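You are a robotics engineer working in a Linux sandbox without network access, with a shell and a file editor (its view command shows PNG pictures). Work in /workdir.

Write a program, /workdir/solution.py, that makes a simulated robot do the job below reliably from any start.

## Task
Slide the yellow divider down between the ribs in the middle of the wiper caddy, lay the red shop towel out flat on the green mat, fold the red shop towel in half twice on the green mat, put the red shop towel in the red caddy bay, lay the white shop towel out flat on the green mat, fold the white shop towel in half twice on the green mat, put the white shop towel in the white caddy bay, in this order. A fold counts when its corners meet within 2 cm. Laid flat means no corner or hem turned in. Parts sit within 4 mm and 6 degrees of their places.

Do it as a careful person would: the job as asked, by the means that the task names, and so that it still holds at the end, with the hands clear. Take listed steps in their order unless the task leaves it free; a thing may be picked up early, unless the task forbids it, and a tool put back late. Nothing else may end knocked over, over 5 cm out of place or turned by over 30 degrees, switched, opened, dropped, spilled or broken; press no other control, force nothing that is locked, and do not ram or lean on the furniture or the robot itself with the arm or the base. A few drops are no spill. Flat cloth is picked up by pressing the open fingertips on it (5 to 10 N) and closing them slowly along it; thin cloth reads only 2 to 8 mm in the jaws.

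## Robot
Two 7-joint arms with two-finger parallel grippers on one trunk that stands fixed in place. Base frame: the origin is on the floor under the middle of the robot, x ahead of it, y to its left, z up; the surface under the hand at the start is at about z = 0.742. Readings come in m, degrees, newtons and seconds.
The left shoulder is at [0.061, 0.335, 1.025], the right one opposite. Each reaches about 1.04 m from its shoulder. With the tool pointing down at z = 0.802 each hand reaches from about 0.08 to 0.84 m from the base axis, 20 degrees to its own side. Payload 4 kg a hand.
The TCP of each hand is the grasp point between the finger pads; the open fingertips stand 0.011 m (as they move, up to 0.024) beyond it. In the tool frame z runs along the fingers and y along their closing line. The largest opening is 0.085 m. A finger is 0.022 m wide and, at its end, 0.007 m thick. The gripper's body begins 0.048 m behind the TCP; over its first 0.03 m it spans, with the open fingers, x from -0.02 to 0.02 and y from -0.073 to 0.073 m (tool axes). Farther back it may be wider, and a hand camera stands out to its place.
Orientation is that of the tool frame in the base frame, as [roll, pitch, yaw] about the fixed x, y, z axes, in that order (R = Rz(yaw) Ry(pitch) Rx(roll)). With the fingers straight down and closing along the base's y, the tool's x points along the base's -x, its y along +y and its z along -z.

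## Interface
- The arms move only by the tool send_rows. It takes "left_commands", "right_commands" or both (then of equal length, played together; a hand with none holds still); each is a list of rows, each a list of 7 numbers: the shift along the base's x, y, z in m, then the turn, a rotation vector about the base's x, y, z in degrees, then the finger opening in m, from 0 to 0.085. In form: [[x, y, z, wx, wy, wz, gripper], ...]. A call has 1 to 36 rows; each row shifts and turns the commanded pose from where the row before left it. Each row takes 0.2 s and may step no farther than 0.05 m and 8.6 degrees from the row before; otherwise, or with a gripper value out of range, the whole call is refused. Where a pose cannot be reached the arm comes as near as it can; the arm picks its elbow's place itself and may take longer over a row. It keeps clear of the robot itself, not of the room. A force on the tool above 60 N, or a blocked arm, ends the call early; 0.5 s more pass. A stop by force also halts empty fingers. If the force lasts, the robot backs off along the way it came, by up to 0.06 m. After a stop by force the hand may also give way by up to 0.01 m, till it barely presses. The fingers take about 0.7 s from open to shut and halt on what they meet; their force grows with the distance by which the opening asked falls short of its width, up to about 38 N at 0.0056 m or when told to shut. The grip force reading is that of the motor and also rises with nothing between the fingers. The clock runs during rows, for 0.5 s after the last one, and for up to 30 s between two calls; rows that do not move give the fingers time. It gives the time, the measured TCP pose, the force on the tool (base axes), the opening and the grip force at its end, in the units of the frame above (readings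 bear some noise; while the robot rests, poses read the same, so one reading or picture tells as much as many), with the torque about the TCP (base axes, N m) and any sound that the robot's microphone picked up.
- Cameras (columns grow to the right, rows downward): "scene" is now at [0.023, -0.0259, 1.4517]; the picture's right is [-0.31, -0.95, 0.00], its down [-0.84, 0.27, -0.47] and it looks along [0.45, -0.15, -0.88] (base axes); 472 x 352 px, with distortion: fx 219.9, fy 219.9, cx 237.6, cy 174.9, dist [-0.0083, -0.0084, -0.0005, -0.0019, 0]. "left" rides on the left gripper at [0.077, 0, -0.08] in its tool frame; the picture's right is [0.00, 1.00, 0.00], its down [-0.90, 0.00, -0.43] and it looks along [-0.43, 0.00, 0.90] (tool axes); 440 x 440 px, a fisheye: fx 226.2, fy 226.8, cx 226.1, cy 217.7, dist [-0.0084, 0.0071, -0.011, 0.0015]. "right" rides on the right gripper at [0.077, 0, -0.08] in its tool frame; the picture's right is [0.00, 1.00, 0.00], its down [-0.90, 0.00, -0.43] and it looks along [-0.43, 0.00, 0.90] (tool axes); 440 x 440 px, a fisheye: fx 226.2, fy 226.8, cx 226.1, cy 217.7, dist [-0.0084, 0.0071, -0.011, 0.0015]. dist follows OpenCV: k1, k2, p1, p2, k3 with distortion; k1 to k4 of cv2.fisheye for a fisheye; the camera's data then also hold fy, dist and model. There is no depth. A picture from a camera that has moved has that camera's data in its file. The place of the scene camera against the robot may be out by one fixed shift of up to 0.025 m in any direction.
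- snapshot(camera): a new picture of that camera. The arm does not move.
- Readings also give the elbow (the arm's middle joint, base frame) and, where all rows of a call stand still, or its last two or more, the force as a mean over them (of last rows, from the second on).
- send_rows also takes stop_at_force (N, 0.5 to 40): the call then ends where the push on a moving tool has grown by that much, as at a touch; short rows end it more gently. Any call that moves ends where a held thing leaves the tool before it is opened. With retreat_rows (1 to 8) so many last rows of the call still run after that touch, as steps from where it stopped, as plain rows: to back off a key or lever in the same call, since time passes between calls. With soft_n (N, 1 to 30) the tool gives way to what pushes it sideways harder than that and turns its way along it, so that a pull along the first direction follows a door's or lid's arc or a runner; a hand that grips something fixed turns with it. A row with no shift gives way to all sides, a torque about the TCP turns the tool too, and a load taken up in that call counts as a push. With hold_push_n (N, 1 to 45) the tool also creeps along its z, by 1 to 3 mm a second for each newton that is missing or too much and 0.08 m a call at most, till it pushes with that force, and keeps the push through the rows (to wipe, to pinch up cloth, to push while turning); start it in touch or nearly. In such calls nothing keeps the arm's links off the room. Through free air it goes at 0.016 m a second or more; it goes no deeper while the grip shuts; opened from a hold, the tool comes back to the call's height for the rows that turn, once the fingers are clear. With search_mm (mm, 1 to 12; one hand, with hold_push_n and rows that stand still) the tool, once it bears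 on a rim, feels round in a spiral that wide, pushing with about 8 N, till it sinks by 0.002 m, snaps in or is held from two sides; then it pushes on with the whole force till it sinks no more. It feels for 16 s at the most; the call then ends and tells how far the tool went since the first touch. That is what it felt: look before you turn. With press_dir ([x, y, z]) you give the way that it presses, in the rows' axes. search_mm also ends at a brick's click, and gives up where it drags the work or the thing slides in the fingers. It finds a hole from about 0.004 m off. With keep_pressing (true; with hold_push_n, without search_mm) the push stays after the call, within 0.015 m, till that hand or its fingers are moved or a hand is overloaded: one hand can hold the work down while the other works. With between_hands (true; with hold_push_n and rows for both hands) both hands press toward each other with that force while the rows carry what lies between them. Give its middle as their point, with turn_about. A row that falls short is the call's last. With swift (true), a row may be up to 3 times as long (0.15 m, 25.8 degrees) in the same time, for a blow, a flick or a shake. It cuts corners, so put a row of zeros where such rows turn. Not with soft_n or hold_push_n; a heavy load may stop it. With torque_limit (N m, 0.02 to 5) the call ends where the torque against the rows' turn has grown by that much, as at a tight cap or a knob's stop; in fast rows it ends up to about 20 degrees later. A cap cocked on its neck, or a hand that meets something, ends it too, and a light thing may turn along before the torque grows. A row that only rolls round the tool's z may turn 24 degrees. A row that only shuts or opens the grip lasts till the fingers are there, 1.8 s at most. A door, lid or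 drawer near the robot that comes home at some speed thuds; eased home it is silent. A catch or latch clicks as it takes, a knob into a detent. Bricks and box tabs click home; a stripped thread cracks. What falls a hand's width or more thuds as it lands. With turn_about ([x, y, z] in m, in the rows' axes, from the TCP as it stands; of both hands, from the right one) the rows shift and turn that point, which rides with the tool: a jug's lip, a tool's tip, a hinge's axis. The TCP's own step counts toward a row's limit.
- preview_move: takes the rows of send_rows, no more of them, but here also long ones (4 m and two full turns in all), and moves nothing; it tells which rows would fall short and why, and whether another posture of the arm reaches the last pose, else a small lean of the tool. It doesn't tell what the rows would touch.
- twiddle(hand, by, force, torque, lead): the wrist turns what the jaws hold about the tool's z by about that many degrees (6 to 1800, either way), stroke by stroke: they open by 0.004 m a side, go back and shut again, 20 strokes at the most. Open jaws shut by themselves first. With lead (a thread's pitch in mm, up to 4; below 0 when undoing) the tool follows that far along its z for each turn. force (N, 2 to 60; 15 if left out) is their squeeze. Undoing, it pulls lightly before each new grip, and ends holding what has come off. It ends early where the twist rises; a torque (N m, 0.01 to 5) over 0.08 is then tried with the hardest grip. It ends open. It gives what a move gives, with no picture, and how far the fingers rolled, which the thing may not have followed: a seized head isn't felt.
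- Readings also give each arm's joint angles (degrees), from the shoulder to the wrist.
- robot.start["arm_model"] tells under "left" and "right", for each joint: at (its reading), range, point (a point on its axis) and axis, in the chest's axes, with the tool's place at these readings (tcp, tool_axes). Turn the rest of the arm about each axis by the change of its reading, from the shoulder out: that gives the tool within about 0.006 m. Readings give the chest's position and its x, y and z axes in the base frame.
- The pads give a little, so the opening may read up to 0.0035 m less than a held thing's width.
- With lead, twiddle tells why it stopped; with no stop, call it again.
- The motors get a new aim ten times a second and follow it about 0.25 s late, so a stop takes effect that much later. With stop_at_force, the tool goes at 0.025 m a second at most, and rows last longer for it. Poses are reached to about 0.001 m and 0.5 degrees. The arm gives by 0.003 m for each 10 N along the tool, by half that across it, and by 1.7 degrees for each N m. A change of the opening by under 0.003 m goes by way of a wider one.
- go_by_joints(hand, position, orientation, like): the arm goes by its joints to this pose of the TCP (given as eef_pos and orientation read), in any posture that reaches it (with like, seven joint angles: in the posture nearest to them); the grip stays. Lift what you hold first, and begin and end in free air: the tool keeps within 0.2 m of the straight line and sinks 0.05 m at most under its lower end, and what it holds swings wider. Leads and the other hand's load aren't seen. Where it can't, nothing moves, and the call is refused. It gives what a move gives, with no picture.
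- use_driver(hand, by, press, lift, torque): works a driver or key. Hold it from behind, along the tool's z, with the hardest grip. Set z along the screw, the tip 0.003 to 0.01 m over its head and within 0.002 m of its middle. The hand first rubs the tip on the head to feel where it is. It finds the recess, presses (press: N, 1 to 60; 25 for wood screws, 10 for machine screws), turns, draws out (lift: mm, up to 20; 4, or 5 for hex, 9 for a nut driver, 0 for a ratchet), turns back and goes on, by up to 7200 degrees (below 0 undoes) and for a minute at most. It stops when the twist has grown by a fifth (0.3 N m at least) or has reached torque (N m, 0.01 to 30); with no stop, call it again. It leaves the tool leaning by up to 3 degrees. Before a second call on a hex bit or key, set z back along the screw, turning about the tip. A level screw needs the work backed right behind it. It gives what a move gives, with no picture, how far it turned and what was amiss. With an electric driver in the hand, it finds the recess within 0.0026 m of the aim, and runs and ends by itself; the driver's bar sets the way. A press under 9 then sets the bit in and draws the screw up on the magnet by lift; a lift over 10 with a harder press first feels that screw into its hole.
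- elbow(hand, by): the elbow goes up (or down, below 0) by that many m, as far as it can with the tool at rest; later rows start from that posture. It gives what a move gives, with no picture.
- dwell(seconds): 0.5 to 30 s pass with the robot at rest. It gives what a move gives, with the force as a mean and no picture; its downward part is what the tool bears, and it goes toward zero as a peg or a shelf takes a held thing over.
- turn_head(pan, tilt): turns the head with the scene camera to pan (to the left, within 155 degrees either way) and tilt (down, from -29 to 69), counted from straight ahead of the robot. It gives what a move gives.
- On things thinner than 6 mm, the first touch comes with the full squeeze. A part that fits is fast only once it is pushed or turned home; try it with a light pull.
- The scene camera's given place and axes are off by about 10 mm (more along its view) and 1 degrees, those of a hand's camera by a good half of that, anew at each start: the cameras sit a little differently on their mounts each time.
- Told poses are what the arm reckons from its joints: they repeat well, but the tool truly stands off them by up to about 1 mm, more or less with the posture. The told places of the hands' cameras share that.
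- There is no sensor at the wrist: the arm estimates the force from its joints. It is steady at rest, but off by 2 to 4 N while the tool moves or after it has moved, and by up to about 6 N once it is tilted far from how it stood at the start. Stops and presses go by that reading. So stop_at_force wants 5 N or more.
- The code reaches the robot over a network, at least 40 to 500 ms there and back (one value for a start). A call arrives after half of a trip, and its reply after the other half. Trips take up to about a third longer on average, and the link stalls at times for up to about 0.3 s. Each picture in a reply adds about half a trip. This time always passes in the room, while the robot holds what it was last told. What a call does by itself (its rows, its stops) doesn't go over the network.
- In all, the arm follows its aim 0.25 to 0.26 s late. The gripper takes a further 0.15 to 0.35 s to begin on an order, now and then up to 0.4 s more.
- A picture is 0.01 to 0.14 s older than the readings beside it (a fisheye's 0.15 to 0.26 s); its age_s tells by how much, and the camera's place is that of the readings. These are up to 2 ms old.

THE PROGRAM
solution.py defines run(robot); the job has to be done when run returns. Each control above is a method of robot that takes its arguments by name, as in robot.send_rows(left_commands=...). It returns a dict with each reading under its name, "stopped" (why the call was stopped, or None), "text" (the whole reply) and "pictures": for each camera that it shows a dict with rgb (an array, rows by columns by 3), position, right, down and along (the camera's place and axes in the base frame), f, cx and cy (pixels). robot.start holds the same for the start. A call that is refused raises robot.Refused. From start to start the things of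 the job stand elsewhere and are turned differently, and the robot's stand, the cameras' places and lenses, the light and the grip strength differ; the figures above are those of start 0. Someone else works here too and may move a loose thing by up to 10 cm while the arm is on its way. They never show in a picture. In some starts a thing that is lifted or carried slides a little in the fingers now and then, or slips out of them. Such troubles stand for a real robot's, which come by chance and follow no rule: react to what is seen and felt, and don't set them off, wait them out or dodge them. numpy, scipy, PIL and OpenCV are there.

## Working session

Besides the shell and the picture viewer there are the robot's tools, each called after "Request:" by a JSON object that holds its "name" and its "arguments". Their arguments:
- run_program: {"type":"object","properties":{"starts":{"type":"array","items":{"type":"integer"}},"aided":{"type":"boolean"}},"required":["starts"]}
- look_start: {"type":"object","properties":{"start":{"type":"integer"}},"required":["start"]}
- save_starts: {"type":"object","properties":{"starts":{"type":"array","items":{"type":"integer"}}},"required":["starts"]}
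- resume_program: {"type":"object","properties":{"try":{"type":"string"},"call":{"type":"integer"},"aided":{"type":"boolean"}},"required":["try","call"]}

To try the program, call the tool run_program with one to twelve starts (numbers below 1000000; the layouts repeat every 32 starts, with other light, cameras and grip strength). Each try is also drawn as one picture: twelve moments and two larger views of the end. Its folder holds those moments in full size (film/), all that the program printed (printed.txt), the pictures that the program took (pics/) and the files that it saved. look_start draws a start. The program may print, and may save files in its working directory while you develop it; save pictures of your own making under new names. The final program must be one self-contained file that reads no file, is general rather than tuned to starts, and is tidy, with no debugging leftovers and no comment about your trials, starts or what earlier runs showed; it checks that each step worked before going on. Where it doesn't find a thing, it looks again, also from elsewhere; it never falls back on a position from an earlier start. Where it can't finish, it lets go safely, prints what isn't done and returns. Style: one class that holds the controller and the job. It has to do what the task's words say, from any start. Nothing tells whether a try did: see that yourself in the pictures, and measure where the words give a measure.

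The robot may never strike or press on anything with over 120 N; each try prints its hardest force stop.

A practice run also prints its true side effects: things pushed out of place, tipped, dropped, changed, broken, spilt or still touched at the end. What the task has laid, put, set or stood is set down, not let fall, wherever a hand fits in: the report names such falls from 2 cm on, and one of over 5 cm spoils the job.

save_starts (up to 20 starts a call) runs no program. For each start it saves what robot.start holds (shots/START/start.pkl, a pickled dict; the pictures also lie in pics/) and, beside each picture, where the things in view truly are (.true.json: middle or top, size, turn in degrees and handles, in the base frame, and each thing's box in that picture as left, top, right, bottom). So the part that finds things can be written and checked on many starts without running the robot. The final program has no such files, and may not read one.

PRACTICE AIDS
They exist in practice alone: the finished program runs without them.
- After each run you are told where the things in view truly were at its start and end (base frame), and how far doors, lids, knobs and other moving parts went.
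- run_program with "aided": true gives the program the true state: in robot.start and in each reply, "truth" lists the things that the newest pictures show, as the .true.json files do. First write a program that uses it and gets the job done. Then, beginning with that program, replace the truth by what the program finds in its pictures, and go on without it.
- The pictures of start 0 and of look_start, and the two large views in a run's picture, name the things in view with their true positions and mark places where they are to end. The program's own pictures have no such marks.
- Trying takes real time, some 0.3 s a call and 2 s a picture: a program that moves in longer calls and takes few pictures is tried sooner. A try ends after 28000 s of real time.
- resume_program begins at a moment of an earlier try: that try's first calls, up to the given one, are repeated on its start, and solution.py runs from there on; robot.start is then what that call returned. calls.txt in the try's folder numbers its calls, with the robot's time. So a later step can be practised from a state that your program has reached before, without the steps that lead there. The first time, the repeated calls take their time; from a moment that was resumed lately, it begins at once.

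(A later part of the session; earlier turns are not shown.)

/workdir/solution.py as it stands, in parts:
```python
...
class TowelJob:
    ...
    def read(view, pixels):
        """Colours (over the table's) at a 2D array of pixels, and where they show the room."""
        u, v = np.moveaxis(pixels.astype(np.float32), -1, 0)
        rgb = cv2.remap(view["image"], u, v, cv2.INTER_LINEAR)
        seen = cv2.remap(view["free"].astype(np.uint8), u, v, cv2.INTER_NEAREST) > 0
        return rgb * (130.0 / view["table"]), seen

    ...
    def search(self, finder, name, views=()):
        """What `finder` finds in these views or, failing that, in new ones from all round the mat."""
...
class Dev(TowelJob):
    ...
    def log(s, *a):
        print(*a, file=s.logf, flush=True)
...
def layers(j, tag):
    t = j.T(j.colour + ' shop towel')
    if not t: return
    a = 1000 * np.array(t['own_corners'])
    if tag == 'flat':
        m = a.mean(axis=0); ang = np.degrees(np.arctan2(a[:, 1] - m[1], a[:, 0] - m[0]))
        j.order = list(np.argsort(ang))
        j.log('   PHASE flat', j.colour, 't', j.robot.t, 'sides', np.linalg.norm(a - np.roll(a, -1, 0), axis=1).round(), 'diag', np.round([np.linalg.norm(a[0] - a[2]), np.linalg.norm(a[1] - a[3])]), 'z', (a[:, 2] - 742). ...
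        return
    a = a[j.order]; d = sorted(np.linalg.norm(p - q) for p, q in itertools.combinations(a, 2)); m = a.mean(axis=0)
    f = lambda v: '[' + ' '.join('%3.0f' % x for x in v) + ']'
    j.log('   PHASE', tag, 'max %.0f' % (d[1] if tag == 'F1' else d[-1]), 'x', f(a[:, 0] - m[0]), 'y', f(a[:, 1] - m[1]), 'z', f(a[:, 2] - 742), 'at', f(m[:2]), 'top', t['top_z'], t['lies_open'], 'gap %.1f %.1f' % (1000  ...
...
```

View /workdir/pics/m.png

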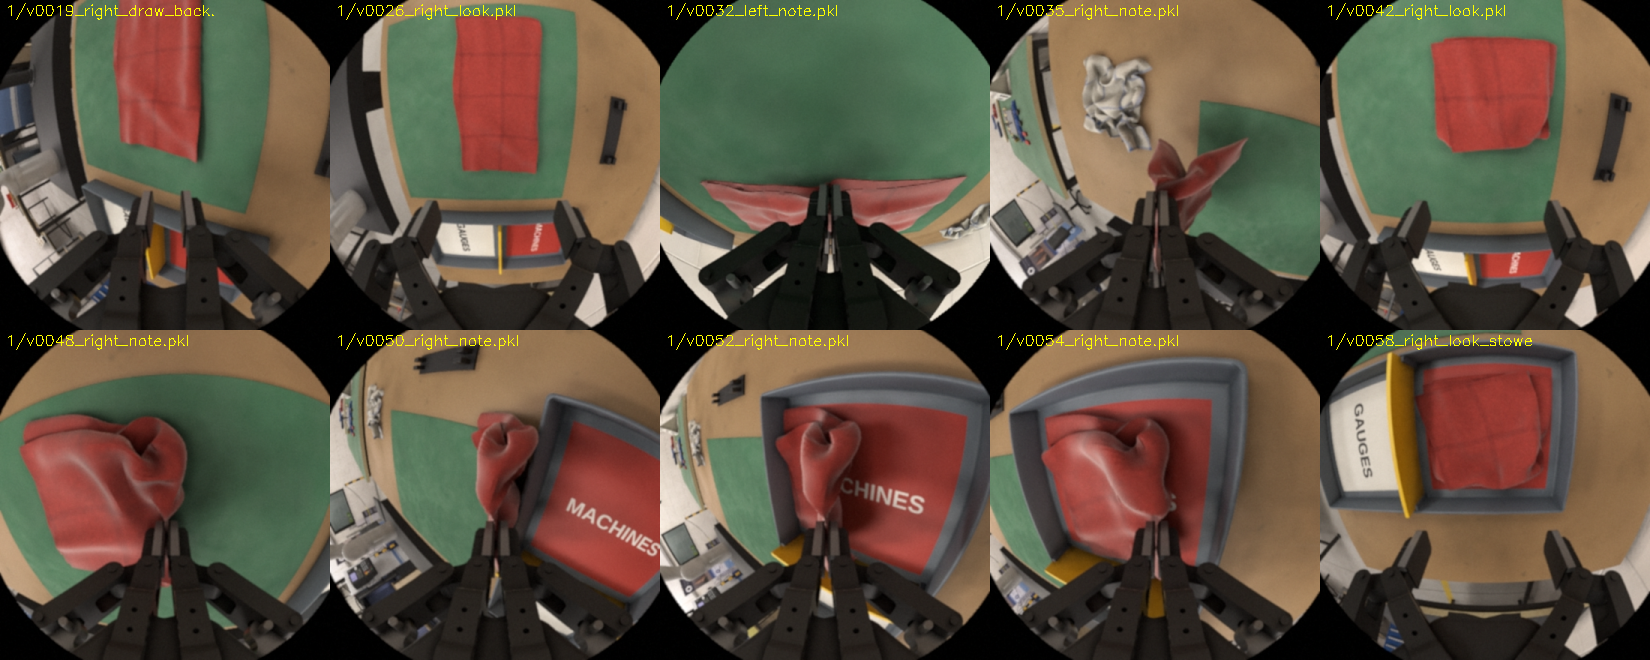

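```bash
cd /workdir && for d in runs/*; do if grep -q 'PHASE stowed\|PHASE taken' $d/log.txt 2>/dev/null; then echo "$d $(grep -h '^STOW_\(GAP\|BEYOND\|PUSH\|TILT\|DRIFT\)' $d/solution.py | tail -5 | sed 's/STOW_//;s/ //g' | tr '\n' ' ') $(grep -h 'VAR.*STOW' $d/log.txt | tail -1 | cut -c8-110)"; grep -h 'PHASE F2\|PHASE taken\|PHASE stowed' $d/log.txt | tail -3 | sed 's/.*PHASE //; s/ z \[.*gap/ gap/' | cut -c1-90 | tr '\n' '|'; echo; fi; done | tail -70 | cut -c1-260; ls dev | tr '\n' ' '
```

```text
runs/070_start1 GAP=0.04 BEYOND=0.007 DRIFT=1.1  {'STOW_ASIDE': 0.025, 'STOW_DRIFT': 1.1}
taken max 10 x [-6.  3. -1.  3.] y [ 2. -3. -2.  4.] gap 85.1 6.3|stowed max 18 x [-1. -2. -5.  8.] y [ 0.  1. -6.  5.] gap 85.1 85.1|F2 max 120 x [-45.  53.  35. -42.] y [ 32. -36. -20.  24.] gap 85.1 85.1|
runs/070_start14 GAP=0.04 BEYOND=0.007 DRIFT=1.1  {'STOW_ASIDE': 0.0, 'STOW_DRIFT': 1.5}
taken max 34 x [-14. -15.  10.  18.] y [ 1. -5.  0.  4.] gap 85.3 2.5|stowed max 24 x [  0.   3. -13.  10.] y [-2. -3.  2.  3.] gap 85.3 84.8|F2 max 57 x [-10.  18.  20. -28.] y [  2. -13. -10.  21.] gap 85.3 84.8|
runs/070_start15 GAP=0.04 BEYOND=0.007 DRIFT=1.1  {'STOW_ASIDE': 0.025, 'STOW_DRIFT': 1.1}
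taken max 36 x [-10. -16.   6.  20.] y [ 2. -4. -2.  4.] gap 85.3 2.4|stowed max 21 x [-4. -6. -4. 14.] y [ 2.  1. -7.  3.] gap 85.3 85.3|F2 max 102 x [-26.  30.  44. -48.] y [ 18. -21. -19.  22.] gap 85.3 85.3|
runs/070_start8 GAP=0.04 BEYOND=0.007 DRIFT=1.1  {'STOW_ASIDE': 0.0, 'STOW_DRIFT': 1.5}
taken max 19 x [-4. -5.  4.  5.] y [  6.   1. -11.   4.] gap 85.1 8.0|stowed max 31 x [-6. -9.  6.  8.] y [  8.   9. -16.  -2.] gap 85.1 85.1|F2 max 41 x [-11.  13.  17. -19.] y [ 2. -6. -8. 12.] gap 85.1 85.1|
runs/072_start0 GAP=0.04 BEYOND=0.007 DRIFT=1.1  {'STOW_ASIDE': 0.012}
F2 max 29 x [-13.   7.   0.   6.] y [-11.  -5.   5.  11.] gap 84.7 84.7|taken max 27 x [-11.   8.  -1.   5.] y [-10.  -4.   3.  12.] gap 84.7 2.4|stowed max 20 x [-9.  9. -3.  2.] y [ 1. -7. -4. 10.] gap 84.7 85.1|
runs/072_start6 GAP=0.04 BEYOND=0.007 DRIFT=1.1  {'STOW_ASIDE': 0.012}
F2 max 45 x [-15.   5.  17.  -7.] y [ 12. -24.  -6.  18.] gap 85.0 85.0|taken max 41 x [-16.   6.  16.  -8.] y [ 10. -20.  -8.  18.] gap 85.0 2.0|stowed max 172 x [-76.  58.  75. -57.] y [ 38. -48. -44.  52.] gap 85.0 84.6|
runs/083_start0 GAP=0.04 BEYOND=0.007 DRIFT=1.1  
taken max 189 x [-44  81  67 -103] y [ 26 -22 -24  20] gap 85.1 2.1|stowed max 191 x [-59  88  57 -85] y [ 30 -34 -32  38] gap 85.1 84.7|F2 max 192 x [-69  84  81 -96] y [ 24 -36 -18  30] gap 85.1 85.1|
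runs/083_start1 GAP=0.04 BEYOND=0.007 DRIFT=1.1  
taken max 169 x [ 36 -33 -82  79] y [-34 -66  76  24] gap 84.8 2.0|stowed max 205 x [ 43 -71 -62  90] y [-119   4  57  57] gap 84.8 85.1|F2 max 18 x [ -2  -9   7   3] y [  0  -7   2   5] gap 84.8 85.1|
runs/083_start14 GAP=0.04 BEYOND=0.007 DRIFT=1.1  
F2 max 152 x [-84  66  45 -28] y [ 10 -10 -16  16] gap 85.3 85.3|taken max 149 x [-83  65  46 -29] y [  9  -9 -16  17] gap 85.3 1.5|stowed max 162 x [-72  80  42 -50] y [ 29 -19 -29  18] gap 85.3 85.3|
runs/083_start15 GAP=0.04 BEYOND=0.007 DRIFT=1.1  
F2 max 175 x [-55  -2  95 -39] y [ -3 -47 -31  81] gap 85.3 84.8|taken max 180 x [-58   0  98 -40] y [  1 -49 -33  81] gap 85.3 1.5|stowed max 183 x [-86  10  83  -7] y [-30 -73  41  62] gap 85.3 84.8|
runs/083_start18 GAP=0.04 BEYOND=0.007 DRIFT=1.1  
F2 max 236 x [  9 -105  82  13] y [  2  68 -75   5] gap 85.1 85.1|taken max 215 x [ 11 -108  75  22] y [ -3  59 -51  -5] gap 85.1 2.0|stowed max 148 x [-18  -1  21  -1] y [ 26  64 -82  -9] gap 85.1 85.1|
runs/083_start2 GAP=0.04 BEYOND=0.007 DRIFT=1.1  
taken max 132 x [ -4  39  17 -51] y [-50 -47  49  49] gap 85.1 2.3|stowed max 301 x [-56  46  80 -72] y [ 30 -161  14 116] gap 85.1 85.1|
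runs/083_start21 GAP=0.04 BEYOND=0.007 DRIFT=1.1  
F2 max 210 x [ -9  89  23 -104] y [ 16 -63  28  20] gap 85.2 85.2|taken max 214 x [ -6  90  26 -109] y [ 16 -62  28  17] gap 85.2 4.8|stowed max 206 x [-26  84  35 -92] y [ 21 -76  24  32] gap 85.2 85.2|
runs/083_start23 GAP=0.04 BEYOND=0.007 DRIFT=1.1  
F2 max 88 x [-30  33  31 -34] y [ -2  -7 -25  34] gap 85.3 85.3|taken max 89 x [-29  36  27 -33] y [  2  -8 -30  35] gap 85.3 2.0|stowed max 136 x [-72  40   6  25] y [ 27 -28 -44  45] gap 85.3 85.3|
runs/083_start3 GAP=0.04 BEYOND=0.007 DRIFT=1.1  
taken max 153 x [-12  30  23 -41] y [-44 -40 -12  96] gap 84.8 2.0|stowed max 115 x [-34  16  30 -10] y [-27 -59  43  43] gap 84.8 85.3|
runs/083_start6 GAP=0.04 BEYOND=0.007 DRIFT=1.1  
F2 max 37 x [-15  -8   7  17] y [  8 -13  -9  14] gap 85.0 84.6|taken max 37 x [-16  -8   7  16] y [  8 -14  -8  14] gap 85.0 10.1|stowed max 31 x [ -1  -2 -11  14] y [  5  -4  -9   8] gap 85.0 85.0|
runs/083_start9 GAP=0.04 BEYOND=0.007 DRIFT=1.1  
taken max 125 x [-31  42  50 -61] y [  7 -22 -21  36] gap 85.2 1.9|stowed max 167 x [-68  71  60 -64] y [ 29 -34 -32  38] gap 85.2 85.2|F2 max 70 x [ -6  11  31 -36] y [ 15 -19  -9  12] gap 85.2 85.2|
runs/085_start1 GAP=0.04 BEYOND=0.007 DRIFT=1.1  
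F2 max 36 x [-21   0   7  13] y [  9  -6   1  -4] gap 85.1 85.1|taken max 35 x [-20   1   7  13] y [ 10  -8   2  -4] gap 85.1 1.7|stowed max 158 x [ 40  76 -64 -52] y [ 22  19 -30 -11] gap 85.1 85.1|
runs/086_start1 TILT=1.5 PUSH=14.0 GAP=0.04 BEYOND=0.007 DRIFT=1.1  {'DRAWN_IN': 0.018, 'HEM_PUSH': 6.0, 'HEM_GAP': 0.06, 'STOW_ASIDE': 0.012}
F2 max 57 x [  8   7  -9  -5] y [-17 -25  10  31] gap 84.8 85.1|taken max 59 x [  8   9 -10  -7] y [-16 -26  10  32] gap 84.8 2.3|stowed max 45 x [  1   4 -13   7] y [-11 -20   7  25] gap 84.8 85.1|
runs/086_start14 TILT=1.5 PUSH=14.0 GAP=0.04 BEYOND=0.007 DRIFT=1.1  {'DRAWN_IN': 0.018, 'HEM_PUSH': 10.0, 'HEM_GAP': 0.07, 'STOW_ASIDE': 0.012}
F2 max 28 x [  3  -4  -5   5] y [ -4 -13   3  13] gap 85.3 84.8|taken max 28 x [  2  -4  -4   4] y [ -2 -12  -2  16] gap 85.3 2.7|stowed max 21 x [  4  -2  -4   3] y [  2  -4  -8  12] gap 85.3 85.3|
runs/086_start21 TILT=1.5 PUSH=14.0 GAP=0.04 BEYOND=0.007 DRIFT=1.1  {'DRAWN_IN': 0.01, 'HEM_PUSH': 10.0, 'HEM_GAP': 0.052, 'STOW_ASIDE': 0.028}
F2 max 16 x [  0  -4  -2   4] y [  3  -9   1   5] gap 85.2 84.8|taken max 16 x [  0  -3  -2   4] y [  2  -9   2   5] gap 85.2 2.8|stowed max 13 x [ -1   0  -5   6] y [  0  -4   2   1] gap 85.2 84.8|
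runs/087_start15 TILT=1.5 PUSH=14.0 GAP=0.04 BEYOND=0.007 DRIFT=1.1  {'HEM_GAP': 0.05, 'STOW_ASIDE': 0.012}
F2 max 52 x [-10  -2  20  -8] y [ -0   2 -22  22] gap 85.3 85.3|taken max 57 x [-13  -4  23  -5] y [  2   4 -28  22] gap 85.3 2.0|stowed max 53 x [-27   5  15   6] y [  6   1 -26  18] gap 85.3 85.3|
runs/087_start18 TILT=1.5 PUSH=14.0 GAP=0.04 BEYOND=0.007 DRIFT=1.1  {'HEM_GAP': 0.085, 'STOW_ASIDE': 0.012}
F2 max 31 x [ -5  10 -10   4] y [  0 -14   8   6] gap 84.8 85.1|taken max 32 x [ -5  11 -11   4] y [ -1 -14   9   5] gap 84.8 6.8|stowed max 131 x [-30  53  12 -35] y [ 32 -46 -28  43] gap 84.8 85.1|
runs/087_start2 TILT=1.5 PUSH=14.0 GAP=0.04 BEYOND=0.007 DRIFT=1.1  {'HEM_GAP': 0.05, 'STOW_ASIDE': 0.028}
F2 max 36 x [-14 -16  14  14] y [ -3  -7  -3  13] gap 85.1 85.1|taken max 35 x [-13 -15  15  14] y [ -2  -7  -3  13] gap 85.1 2.9|stowed max 25 x [ -8 -10   8   8] y [  6   2 -10   3] gap 85.1 85.1|
runs/087_start21 TILT=1.5 PUSH=14.0 GAP=0.04 BEYOND=0.007 DRIFT=1.1  {'HEM_GAP': 0.05, 'STOW_ASIDE': 0.028}
F2 max 23 x [ -3   3   1  -2] y [ -5  -8  -2  14] gap 84.8 85.2|taken max 31 x [ -2   6   4  -8] y [ -2  -3 -11  17] gap 84.8 2.0|stowed max 161 x [-69  66  33 -31] y [ 37 -50 -55  69] gap 84.8 84.8|
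runs/087_start23 TILT=1.5 PUSH=14.0 GAP=0.04 BEYOND=0.007 DRIFT=1.1  {'HEM_GAP': 0.085, 'STOW_ASIDE': 0.028}
F2 max 50 x [-13   6   9  -2] y [ -7 -24   7  25] gap 85.3 85.3|taken max 55 x [-13   7   9  -4] y [-13 -25   9  29] gap 85.3 2.0|stowed max 136 x [-50  52  34 -36] y [ 29 -42 -50  62] gap 85.3 85.3|
runs/087_start6 TILT=1.5 PUSH=14.0 GAP=0.04 BEYOND=0.007 DRIFT=1.1  {'HEM_GAP': 0.05, 'STOW_ASIDE': 0.012}
F2 max 43 x [-15 -13  14  15] y [ -3 -15  -1  18] gap 85.0 85.0|taken max 44 x [-15 -13  14  15] y [ -5 -16   3  18] gap 85.0 2.3|stowed max 31 x [ -5   2   1   2] y [  6 -18  -2  13] gap 85.0 84.6|
runs/087_start7 TILT=1.5 PUSH=14.0 GAP=0.04 BEYOND=0.007 DRIFT=1.1  {'HEM_GAP': 0.085, 'STOW_ASIDE': 0.012}
F2 max 33 x [ -8 -14  11  10] y [ -5  -8  -2  14] gap 85.1 85.1|taken max 35 x [ -5 -12  10   7] y [ -7 -12   3  17] gap 85.1 2.7|stowed max 33 x [  5   5  -6  -4] y [-13 -12   5  19] gap 85.1 85.1|
runs/091_start0 TILT=1.5 PUSH=14.0 GAP=0.04 BEYOND=0.007 DRIFT=1.1  
F2 max 17 x [  1   8  -2  -8] y [ -7   4   2   0] gap 85.1 85.1|taken max 16 x [  1   8  -2  -7] y [ -6   4   2  -1] gap 85.1 2.4|stowed max 45 x [ 10   6  12 -28] y [ -0   5   7 -11] gap 85.1 85.1|
runs/091_start1 TILT=1.5 PUSH=14.0 GAP=0.04 BEYOND=0.007 DRIFT=1.1  
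F2 max 20 x [ -0  10  -2  -8] y [ -7   5   4  -1] gap 85.1 84.8|taken max 20 x [  0  10  -2  -8] y [ -6   6   4  -3] gap 85.1 2.3|stowed max 22 x [  0   8   2 -10] y [  2   3   5  -9] gap 85.1 84.8|
runs/091_start15 TILT=1.5 PUSH=14.0 GAP=0.04 BEYOND=0.007 DRIFT=1.1  
F2 max 21 x [ -4  10   0  -6] y [-10   4   4   2] gap 84.8 85.3|taken max 21 x [ -4  10   0  -6] y [-10   5   3   2] gap 84.8 2.4|stowed max 29 x [-10  -2  17  -5] y [ -5  -2   6   2] gap 84.8 85.3|
runs/091_start23 TILT=1.5 PUSH=14.0 GAP=0.04 BEYOND=0.007 DRIFT=1.1  
F2 max 18 x [  2   5  -4  -2] y [-10   7   7  -4] gap 85.3 85.3|taken max 16 x [  2   4  -4  -2] y [ -8   8   7  -6] gap 85.3 2.0|stowed max 21 x [  4  -5 -10  10] y [  0   4   0  -6] gap 85.3 85.3|
runs/091_start5 TILT=1.5 PUSH=14.0 GAP=0.04 BEYOND=0.007 DRIFT=1.1  
F2 max 20 x [-10  -7   8   9] y [ -4  -0   4  -0] gap 85.3 84.7|taken max 19 x [-10  -6   6   8] y [  0   4   2  -6] gap 85.3 2.4|stowed max 21 x [ -3   2  -2   4] y [  8  10  -6 -12] gap 85.3 85.3|
runs/091_start7 TILT=1.5 PUSH=14.0 GAP=0.04 BEYOND=0.007 DRIFT=1.1  
F2 max 17 x [ -5   6   7  -7] y [ -8   4   4   2] gap 85.1 85.1|taken max 19 x [ -5   7   8 -10] y [ -7   5   4  -1] gap 85.1 1.9|stowed max 54 x [-10  18  18 -26] y [-14  15  11 -12] gap 85.1 84.7|
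runs/092_start1 TILT=1.5 PUSH=14.0 GAP=0.04 BEYOND=0.007 DRIFT=1.1  
F2 max 18 x [  2  10  -4  -8] y [ -8   6   2   2] gap 84.8 85.1|taken max 21 x [  2  10  -4  -9] y [ -9   7   3  -2] gap 84.8 2.3|stowed max 37 x [ 15   8  -6 -18] y [  4   5   2 -12] gap 84.8 85.1|
args.py b1.py b2.py b3.py b4.py b5.py b6.py b7.py bow.py cam.py colors.py corn.py devbase.py dt.py dv.py e1.py e10.py e11.py e12.py e13.py e14.py e15.py e16.py e17.py e18.py e19.py e2.py e20.py e21.py e22.py e23.py e24.py e25.py e26.py e27.py e28.py e29.py e3.py e30.py e31.py e32.py e33.py e34.py e35.py e36.py e37.py e38.py e39.py e4.py e40.py e41.py e42.py e43.py e44.py e5.py e50.py e51.py e52.py e6.py e60.py e7.py e70.py e71.py e72.py e73.py e8.py e88.py e9.py ed.py f1stat.py f2lib.py f2v.py fl.py hm.py hm2.py hm3.py lib0.py lu.py mkstate.py mock.py mock2.py off.py p1.py ph2.py phase.py raw.py rawc.py reach.py scoop.py seq.py shear.py skew.py state.py stripe.py stripe2.py sv.py tab.py tv.py v1.py var.py which.py zz.py 
```

```bash
cd /workdir && python3 - <<'E'
import glob,re,numpy as np
for d in sorted(glob.glob('runs/0[89]*')):
    try: L=open(d+'/log.txt').read().split('\n')
    except: continue
    src=open(d+'/solution.py').read(); share=re.findall(r'STRIPE_SHARE = ([\d.]+)',src); c='?'; st=[]
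    for l in L:
        if 'PHASE flat' in l: c=l.split()[2]; st=[]
        m=re.match(r'\s+>> on_stripe\(\[(.*?)\], .*= \[(.*?)\]',l)
        if m: st.append(1000*(float(m.group(2).split()[0])-float(m.group(1).split()[0])))
        m=re.search(r'PHASE F1 max (\d+) x \[(.*?)\] y \[(.*?)\] z .* at \[(.*?)\]',l)
        if m:
            x,y,at=[np.array(g.replace('.',' ').split(),float) for g in m.groups()[1:]]
            near=at[0]<500
            if near or c=='white' or d[5:8] in('083','086','087'): print(d[5:].ljust(12),c.ljust(5),'hems near' if near else 'hems far ',share,np.round(st),'F longer by R %3.0f L %3.0f'%tuple((-1 if near else 1)*np.array([x[1]-x[0],x[2]-x[3]])),' s %3.0f'%((y[1]-y[0]+y[2]-y[3])/2))
E
```

```text
083_start0   red   hems far  [] [] F longer by R  -3 L   8  s -12
083_start0   white hems far  [] [] F longer by R   5 L   1  s   1
083_start1   red   hems far  [] [] F longer by R -94 L -110  s  -4
083_start1   white hems far  [] [] F longer by R  -4 L   3  s   2
083_start14  red   hems far  [] [] F longer by R  33 L  14  s  -2
083_start15  red   hems far  [] [] F longer by R  -6 L  -7  s  -2
083_start15  white hems far  [] [] F longer by R  -2 L   1  s  -0
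083_start18  red   hems far  [] [] F longer by R  -5 L  20  s -10
083_start2   red   hems far  [] [] F longer by R   2 L  24  s -20
083_start21  red   hems far  [] [] F longer by R  -3 L  13  s -15
083_start23  red   hems far  [] [] F longer by R  -9 L  16  s -15
083_start3   red   hems far  [] [] F longer by R   1 L  25  s -21
083_start6   red   hems far  [] [] F longer by R  -6 L  -8  s -10
083_start9   red   hems far  [] [] F longer by R  15 L  36  s -26
083_start9   white hems far  [] [] F longer by R  -6 L   2  s   7
086_start0   red   hems far  [] [] F longer by R -31 L  -4  s -20
086_start1   red   hems far  [] [] F longer by R   1 L  -2  s  -4
086_start14  red   hems far  [] [] F longer by R  -7 L  -2  s  -2
086_start15  red   hems far  [] [] F longer by R  -2 L   2  s  -8
086_start18  red   hems far  [] [] F longer by R  -7 L   0  s  -4
086_start2   red   hems far  [] [] F longer by R -31 L   0  s -24
086_start21  red   hems far  [] [] F longer by R  -8 L   3  s  -8
086_start23  red   hems far  [] [] F longer by R  -4 L  -3  s  -4
086_start3   red   hems far  [] [] F longer by R  -1 L  -6  s   2
086_start6   red   hems far  [] [] F longer by R  -6 L  -5  s -11
086_start7   red   hems far  [] [] F longer by R  -4 L  -2  s  -3
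086_start9   red   hems far  [] [] F longer by R   1 L  -4  s  -0
087_start0   red   hems far  [] [] F longer by R  -2 L  -2  s  -6
087_start1   red   hems far  [] [] F longer by R  17 L  -1  s   4
087_start15  red   hems far  [] [] F longer by R  -1 L   0  s  -9
087_start18  red   hems far  [] [] F longer by R  -3 L  -1  s  -2
087_start2   red   hems far  [] [] F longer by R  -6 L   1  s  -6
087_start21  red   hems far  [] [] F longer by R   0 L   2  s  -9
087_start23  red   hems far  [] [] F longer by R   1 L   4  s -10
087_start3   red   hems far  [] [] F longer by R -11 L   0  s  -4
087_start6   red   hems far  [] [] F longer by R  -9 L  -2  s -11
087_start7   red   hems far  [] [] F longer by R  -7 L   2  s  -8
087_start9   red   hems far  [] [] F longer by R  -3 L  -1  s  -6
089_start1   red   hems near [] [] F longer by R  -6 L  -4  s  -8
090_start0   red   hems near [] [] F longer by R  -6 L  -8  s  -8
090_start1   red   hems near [] [] F longer by R  -6 L  -2  s  -5
090_start14  red   hems near [] [] F longer by R -11 L  -0  s -14
090_start15  red   hems near [] [] F longer by R  -5 L   1  s  -6
090_start18  red   hems near [] [] F longer by R  -4 L  -4  s  -5
090_start2   red   hems near [] [] F longer by R  -5 L  -2  s  -2
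090_start23  red   hems near [] [] F longer by R  -3 L  -7  s  -6
090_start3   red   hems near [] [] F longer by R -10 L  -3  s  -7
090_start7   red   hems near [] [] F longer by R -10 L  -1  s  -6
090_start9   red   hems near [] [] F longer by R   1 L  -2  s   0
091_start0   red   hems near ['0.7'] [9. 2.] F longer by R  -1 L -13  s   2
091_start1   red   hems near ['0.7'] [8. 3.] F longer by R  -3 L  -5  s  -1
091_start14  white hems near ['0.7'] [3. 3.] F longer by R  -2 L  -6  s  12
091_start15  red   hems near ['0.7'] [7. 1.] F longer by R  -1 L  -6  s   0
091_start23  red   hems near ['0.7'] [5. 5.] F longer by R  -3 L   2  s  -6
091_start3   white hems near ['0.7'] [4. 4.] F longer by R -32 L  -1  s -12
091_start5   white hems near ['0.7'] [2. 6.] F longer by R  -2 L   1  s   4
091_start7   red   hems near ['0.7'] [8. 4.] F longer by R -12 L  -4  s  -6
091_start9   white hems near ['0.7'] [4. 4.] F longer by R  -4 L  -5  s   6
092_start1   red   hems near ['0.7'] [9. 0.] F longer by R  -1 L  -9  s   0
092_start1   red   hems near ['0.7'] [9. 0.] F longer by R  -0 L  -8  s   0
```

```bash
cd /workdir && sed -n '/def fold_again/,/# ----/p' runs/086_start1/solution.py | head -60; sed -n '/def fold_again/,/# ----/p' runs/087_start1/solution.py | head -50; ls runs/086_start1 | tail -12; grep -h 'VAR\|PHASE peeled\|PHASE pinched\|PHASE F2' runs/086*/log.txt | cut -c1-130 | head -50
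```

```text
    def fold_again(self, colour, outline):
        """Halves the strip into a square whose new crease faces the caddy. A flat lower layer would
        slip under the pinch at the hems, so a pull at the old crease first makes both layers buckle there."""
        crease = self.on_mat(np.clip(0.537 - self.mat[0], -0.08, 0.08), np.clip(-0.11 - self.mat[1], -0.13, 0.045))
        middle, _, lying = self.box_of(outline, 180.0)
        inward = self.unit(lying)
        hem = middle - self.depth_in(outline, middle) * inward
        hem -= self.depth_in(outline, hem) * inward
        grasps = self.line_grasps(outline, (hem + 0.14 * inward, hem), lying, SECOND_FOLD)
        self.set_on(colour, outline, {"left": grasps["left"]}, {"right": self.altered(grasps["right"], by=[0.0, 0.0, 0.05], gap=HEM_GAP)})
        self.squeeze(["left"], 10.0)
        before = self.hem_marks(colour, hem, lying)
        for step in ([*(0.009 * inward), 0.006], 0.005 * inward, 0.005 * inward, 0.005 * inward):
            self.carry({"left": self.altered(self.aim["left"], by=step), "step": 0.005}, {"rows": 1})
            marks = self.hem_marks(colour, hem, lying)
            drawn = before[:2] - marks[:2]
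            if drawn.sum() > DRAWN_IN:
                break
        hem += (marks[2] + HEM_INSET) * inward + (drawn[1] - drawn[0]) / 2 * self.unit(lying + 90)
        grasp = self.touching("right", hem, [lying - 360], HEM_GAP, -SECOND_FOLD["leans"][1])
        self.move({"right": self.altered(grasp, by=[0.0, 0.0, 0.03])}, {"right": self.altered(grasp, by=[0.0, 0.0, 0.012])},
                  {"right": grasp, "step": 0.006})
        self.squeeze(["right"], HEM_PUSH)
        return self.locate_towel(colour, self.halve(lying, crease, self.mat[2] + 180, SECOND_FOLD), 0.22)

    # ------------------------------------------------------------------ stowing
    def fold_again(self, colour, outline):
        """Halves the strip into a square whose new crease faces the caddy. A flat lower layer would
        slip under the pinch at the hems, so a pull at the old crease first makes both layers buckle there."""
        crease = self.on_mat(np.clip(0.537 - self.mat[0], -0.08, 0.08), np.clip(-0.132 - self.mat[1], -0.152, 0.023))
        ends = self.middle_line(outline)
        hem, lying = ends[1], self.nearest_turn(self.bearing(ends[0] - ends[1]), 180.0)
        grasps = self.line_grasps(outline, ends, lying, SECOND_FOLD)
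        hover = self.altered(grasps["right"], by=[0.0, 0.0, 0.05], gap=HEM_GAP)
        self.set_on(colour, outline, {"left": grasps["left"]}, {"right": hover})
        self.squeeze(["left"], 10.0)
        self.carry(*({"left": self.altered(self.aim["left"], by=[*(pull * self.unit(lying)), 0.006]), "step": 0.005}
                     for pull in (0.009, HEM_PULL)), {"rows": 1})
        for last in (False, True):
            hem, span = self.hems_from_above(colour, hem, lying)
            lying = self.nearest_turn(self.bearing(self.tip_of(self.aim["left"])[:2] - hem), 180.0)
            grasp = self.touching("right", hem + HEM_INSET * self.unit(lying), [lying - 360], HEM_GAP, -SECOND_FOLD["leans"][1])
            self.move({"right": self.altered(grasp, by=[0.0, 0.0, 0.03])}, {"right": self.altered(grasp, by=[0.0, 0.0, 0.012])},
                      {"right": grasp, "step": 0.006})
            self.squeeze(["right"], HEM_PUSH)
            if last or self.gap("right") < JAMMED:
                break
            self.let_go({**self.raised(["right"], 0.004, 0.03), "rows": 2}, {"right": hover, "step": 0.02})
        deeper = (TOWEL_SIDE - span + HEM_GAP - SECOND_FOLD["gap"]) / 2
        return self.locate_towel(colour, self.halve(lying, crease, self.mat[2] + 180, SECOND_FOLD, deeper), 0.22)

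    # ------------------------------------------------------------------ stowing
v0083_right_hem_marks.pkl
v0085_right_hem_marks.pkl
v0087_right_hem_marks.pkl
v0091_right_note.pkl
v0093_right_note.pkl
v0100_right_look.pkl
v0102_right_still_there.pkl
v0106_right_note.pkl
v0108_right_note.pkl
v0110_right_note.pkl
v0112_right_note.pkl
v0116_right_look_stowed.pkl
   VAR {'DRAWN_IN': 0.01, 'HEM_PUSH': 6.0, 'HEM_GAP': 0.06, 'STOW_ASIDE': 0.012}
   PHASE pinched max 258 x [ 27   0 -12 -15] y [-106 -126 100 132] z [  1   8   2   1] at [609 -96] top 0.776 0.46 gap 1.8 2.8
   PHASE F2 max 68 x [ 24 -11  -3 -10] y [-14 -30   4  38] z [  1   1   3   1] at [614   4] top 0.763 0.31 gap 84.7 84.7
   VAR {'DRAWN_IN': 0.018, 'HEM_PUSH': 6.0, 'HEM_GAP': 0.06, 'STOW_ASIDE': 0.012}
   PHASE pinched max 248 x [  8  -0  -6  -2] y [-116 -120 110 128] z [  1   2   3   1] at [598 -60] top 0.776 0.41 gap 1.7 2.6
   PHASE F2 max 57 x [  8   7  -9  -5] y [-17 -25  10  31] z [  3   2   2   1] at [604  11] top 0.767 0.3 gap 84.8 85.1
   VAR {'DRAWN_IN': 0.018, 'HEM_PUSH': 10.0, 'HEM_GAP': 0.07, 'STOW_ASIDE': 0.012}
   PHASE pinched max 209 x [  9  -4  -7   3] y [-102 -97  92 107] z [  1   2   3   1] at [609   0] top 0.782 0.4 gap 2.5 9.2
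   PHASE F2 max 28 x [  3  -4  -5   5] y [ -4 -13   3  13] z [  1   1   5   1] at [614  -2] top 0.765 0.27 gap 85.3 84.8
   VAR {'DRAWN_IN': 0.01, 'HEM_PUSH': 6.0, 'HEM_GAP': 0.052, 'STOW_ASIDE': 0.012}
   PHASE pinched max 246 x [  7   2  -4  -5] y [-117 -119 110 127] z [  1   2   4   1] at [607 -104] top 0.774 0.42 gap 2.0 2.8
   PHASE F2 max 66 x [-13 -14  14  13] y [-22 -26  16  34] z [  1   1   4   1] at [581   8] top 0.775 0.29 gap 85.3 85.3
   VAR {'DRAWN_IN': 0.018, 'HEM_PUSH': 6.0, 'HEM_GAP': 0.052, 'STOW_ASIDE': 0.028}
   PHASE pinched max 251 x [ -2  -4  -0   7] y [-126 -109 109 125] z [  1   2   5   1] at [605 -159] top 0.772 0.44 gap 1.6 9.2
   PHASE F2 max 263 x [-161  93  83 -14] y [ 31 -37 -21  27] z [  4   2   5  -1] at [528  -3] top 0.781 0.42 gap 85.1 84.8
   VAR {'DRAWN_IN': 0.01, 'HEM_PUSH': 10.0, 'HEM_GAP': 0.06, 'STOW_ASIDE': 0.012}
   PHASE pinched max 249 x [ 13 -12  -1   0] y [-109 -118  95 131] z [  1   4   2   1] at [615 -37] top 0.773 0.44 gap 2.3 10.1
   PHASE F2 max 117 x [-28  28  46 -44] y [ 28 -24 -40  36] z [  1   1   1   1] at [574  32] top 0.768 0.32 gap 85.1 85.1
   VAR {'DRAWN_IN': 0.01, 'HEM_PUSH': 10.0, 'HEM_GAP': 0.052, 'STOW_ASIDE': 0.028}
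   PHASE pinched max 224 x [  1  -6   2   2] y [-105 -107  95 117] z [  1   2   6   1] at [611 -76] top 0.774 0.38 gap 2.4 3.2
   PHASE F2 max 16 x [  0  -4  -2   4] y [  3  -9   1   5] z [  1   1   7   2] at [602   6] top 0.774 0.24 gap 85.2 84.8
   VAR {'DRAWN_IN': 0.018, 'HEM_PUSH': 10.0, 'HEM_GAP': 0.052, 'STOW_ASIDE': 0.028}
   PHASE pinched max 265 x [ 16  12 -16 -12] y [-128 -128 122 134] z [  1   2   4   1] at [590 -154] top 0.771 0.45 gap 2.0 10.8
   PHASE F2 max 163 x [-87  67  52 -32] y [ 15 -39 -17  40] z [ -1   1   2  -1] at [525   7] top 0.772 0.35 gap 85.3 85.3
   VAR {'DRAWN_IN': 0.018, 'HEM_PUSH': 10.0, 'HEM_GAP': 0.06, 'STOW_ASIDE': 0.028}
   PHASE pinched max 261 x [ 12  10 -14  -7] y [-130 -124 123 130] z [  1   2   3   1] at [605 -25] top 0.772 0.44 gap 1.6 9.6
   PHASE F2 max 175 x [-82  92  24 -34] y [-13 -27  16  25] z [  1   6   1   1] at [530  20] top 0.78 0.33 gap 85.3 85.3
   VAR {'DRAWN_IN': 0.01, 'HEM_PUSH': 6.0, 'HEM_GAP': 0.07, 'STOW_ASIDE': 0.028}
   PHASE pinched max 240 x [  8  -2  -8   1] y [-112 -118 108 122] z [  1   1   2   1] at [603  -6] top 0.776 0.41 gap 2.0 10.9
   PHASE F2 max 162 x [-89  55  72 -39] y [-14 -18 -28  60] z [  1   8   1   1] at [536  20] top 0.773 0.34 gap 85.0 85.0
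   VAR {'DRAWN_IN': 0.018, 'HEM_PUSH': 6.0, 'HEM_GAP': 0.07, 'STOW_ASIDE': 0.028}
   PHASE pinched max 211 x [  0  -0  -4   4] y [-105 -105 104 106] z [  1   3   5   1] at [618 -62] top 0.774 0.4 gap 2.3 3.0
   PHASE pinched max 16 x [ -3   2  -6   7] y [  2  -8   4   2] z [  0   3   1  10] at [596 -62] top 0.795 0.12 gap 4.9 4.2
   PHASE F2 max 74 x [  8 -32   6  19] y [-21  40 -11  -9] z [  1  13   6   9] at [574 -94] top 0.785 0.18 gap 85.1 85.1
   VAR {'DRAWN_IN': 0.01, 'HEM_PUSH': 10.0, 'HEM_GAP': 0.07, 'STOW_ASIDE': 0.012}
   PHASE pinched max 219 x [ -2  -0  -4   6] y [-111 -103 105 108] z [  1   1   2   1] at [620 -30] top 0.779 0.42 gap 1.6 10.0
   PHASE F2 max 239 x [-134  93  97 -57] y [ 31 -35 -30  35] z [  1   1   2   1] at [534  21] top 0.77 0.4 gap 85.2 85.2
```

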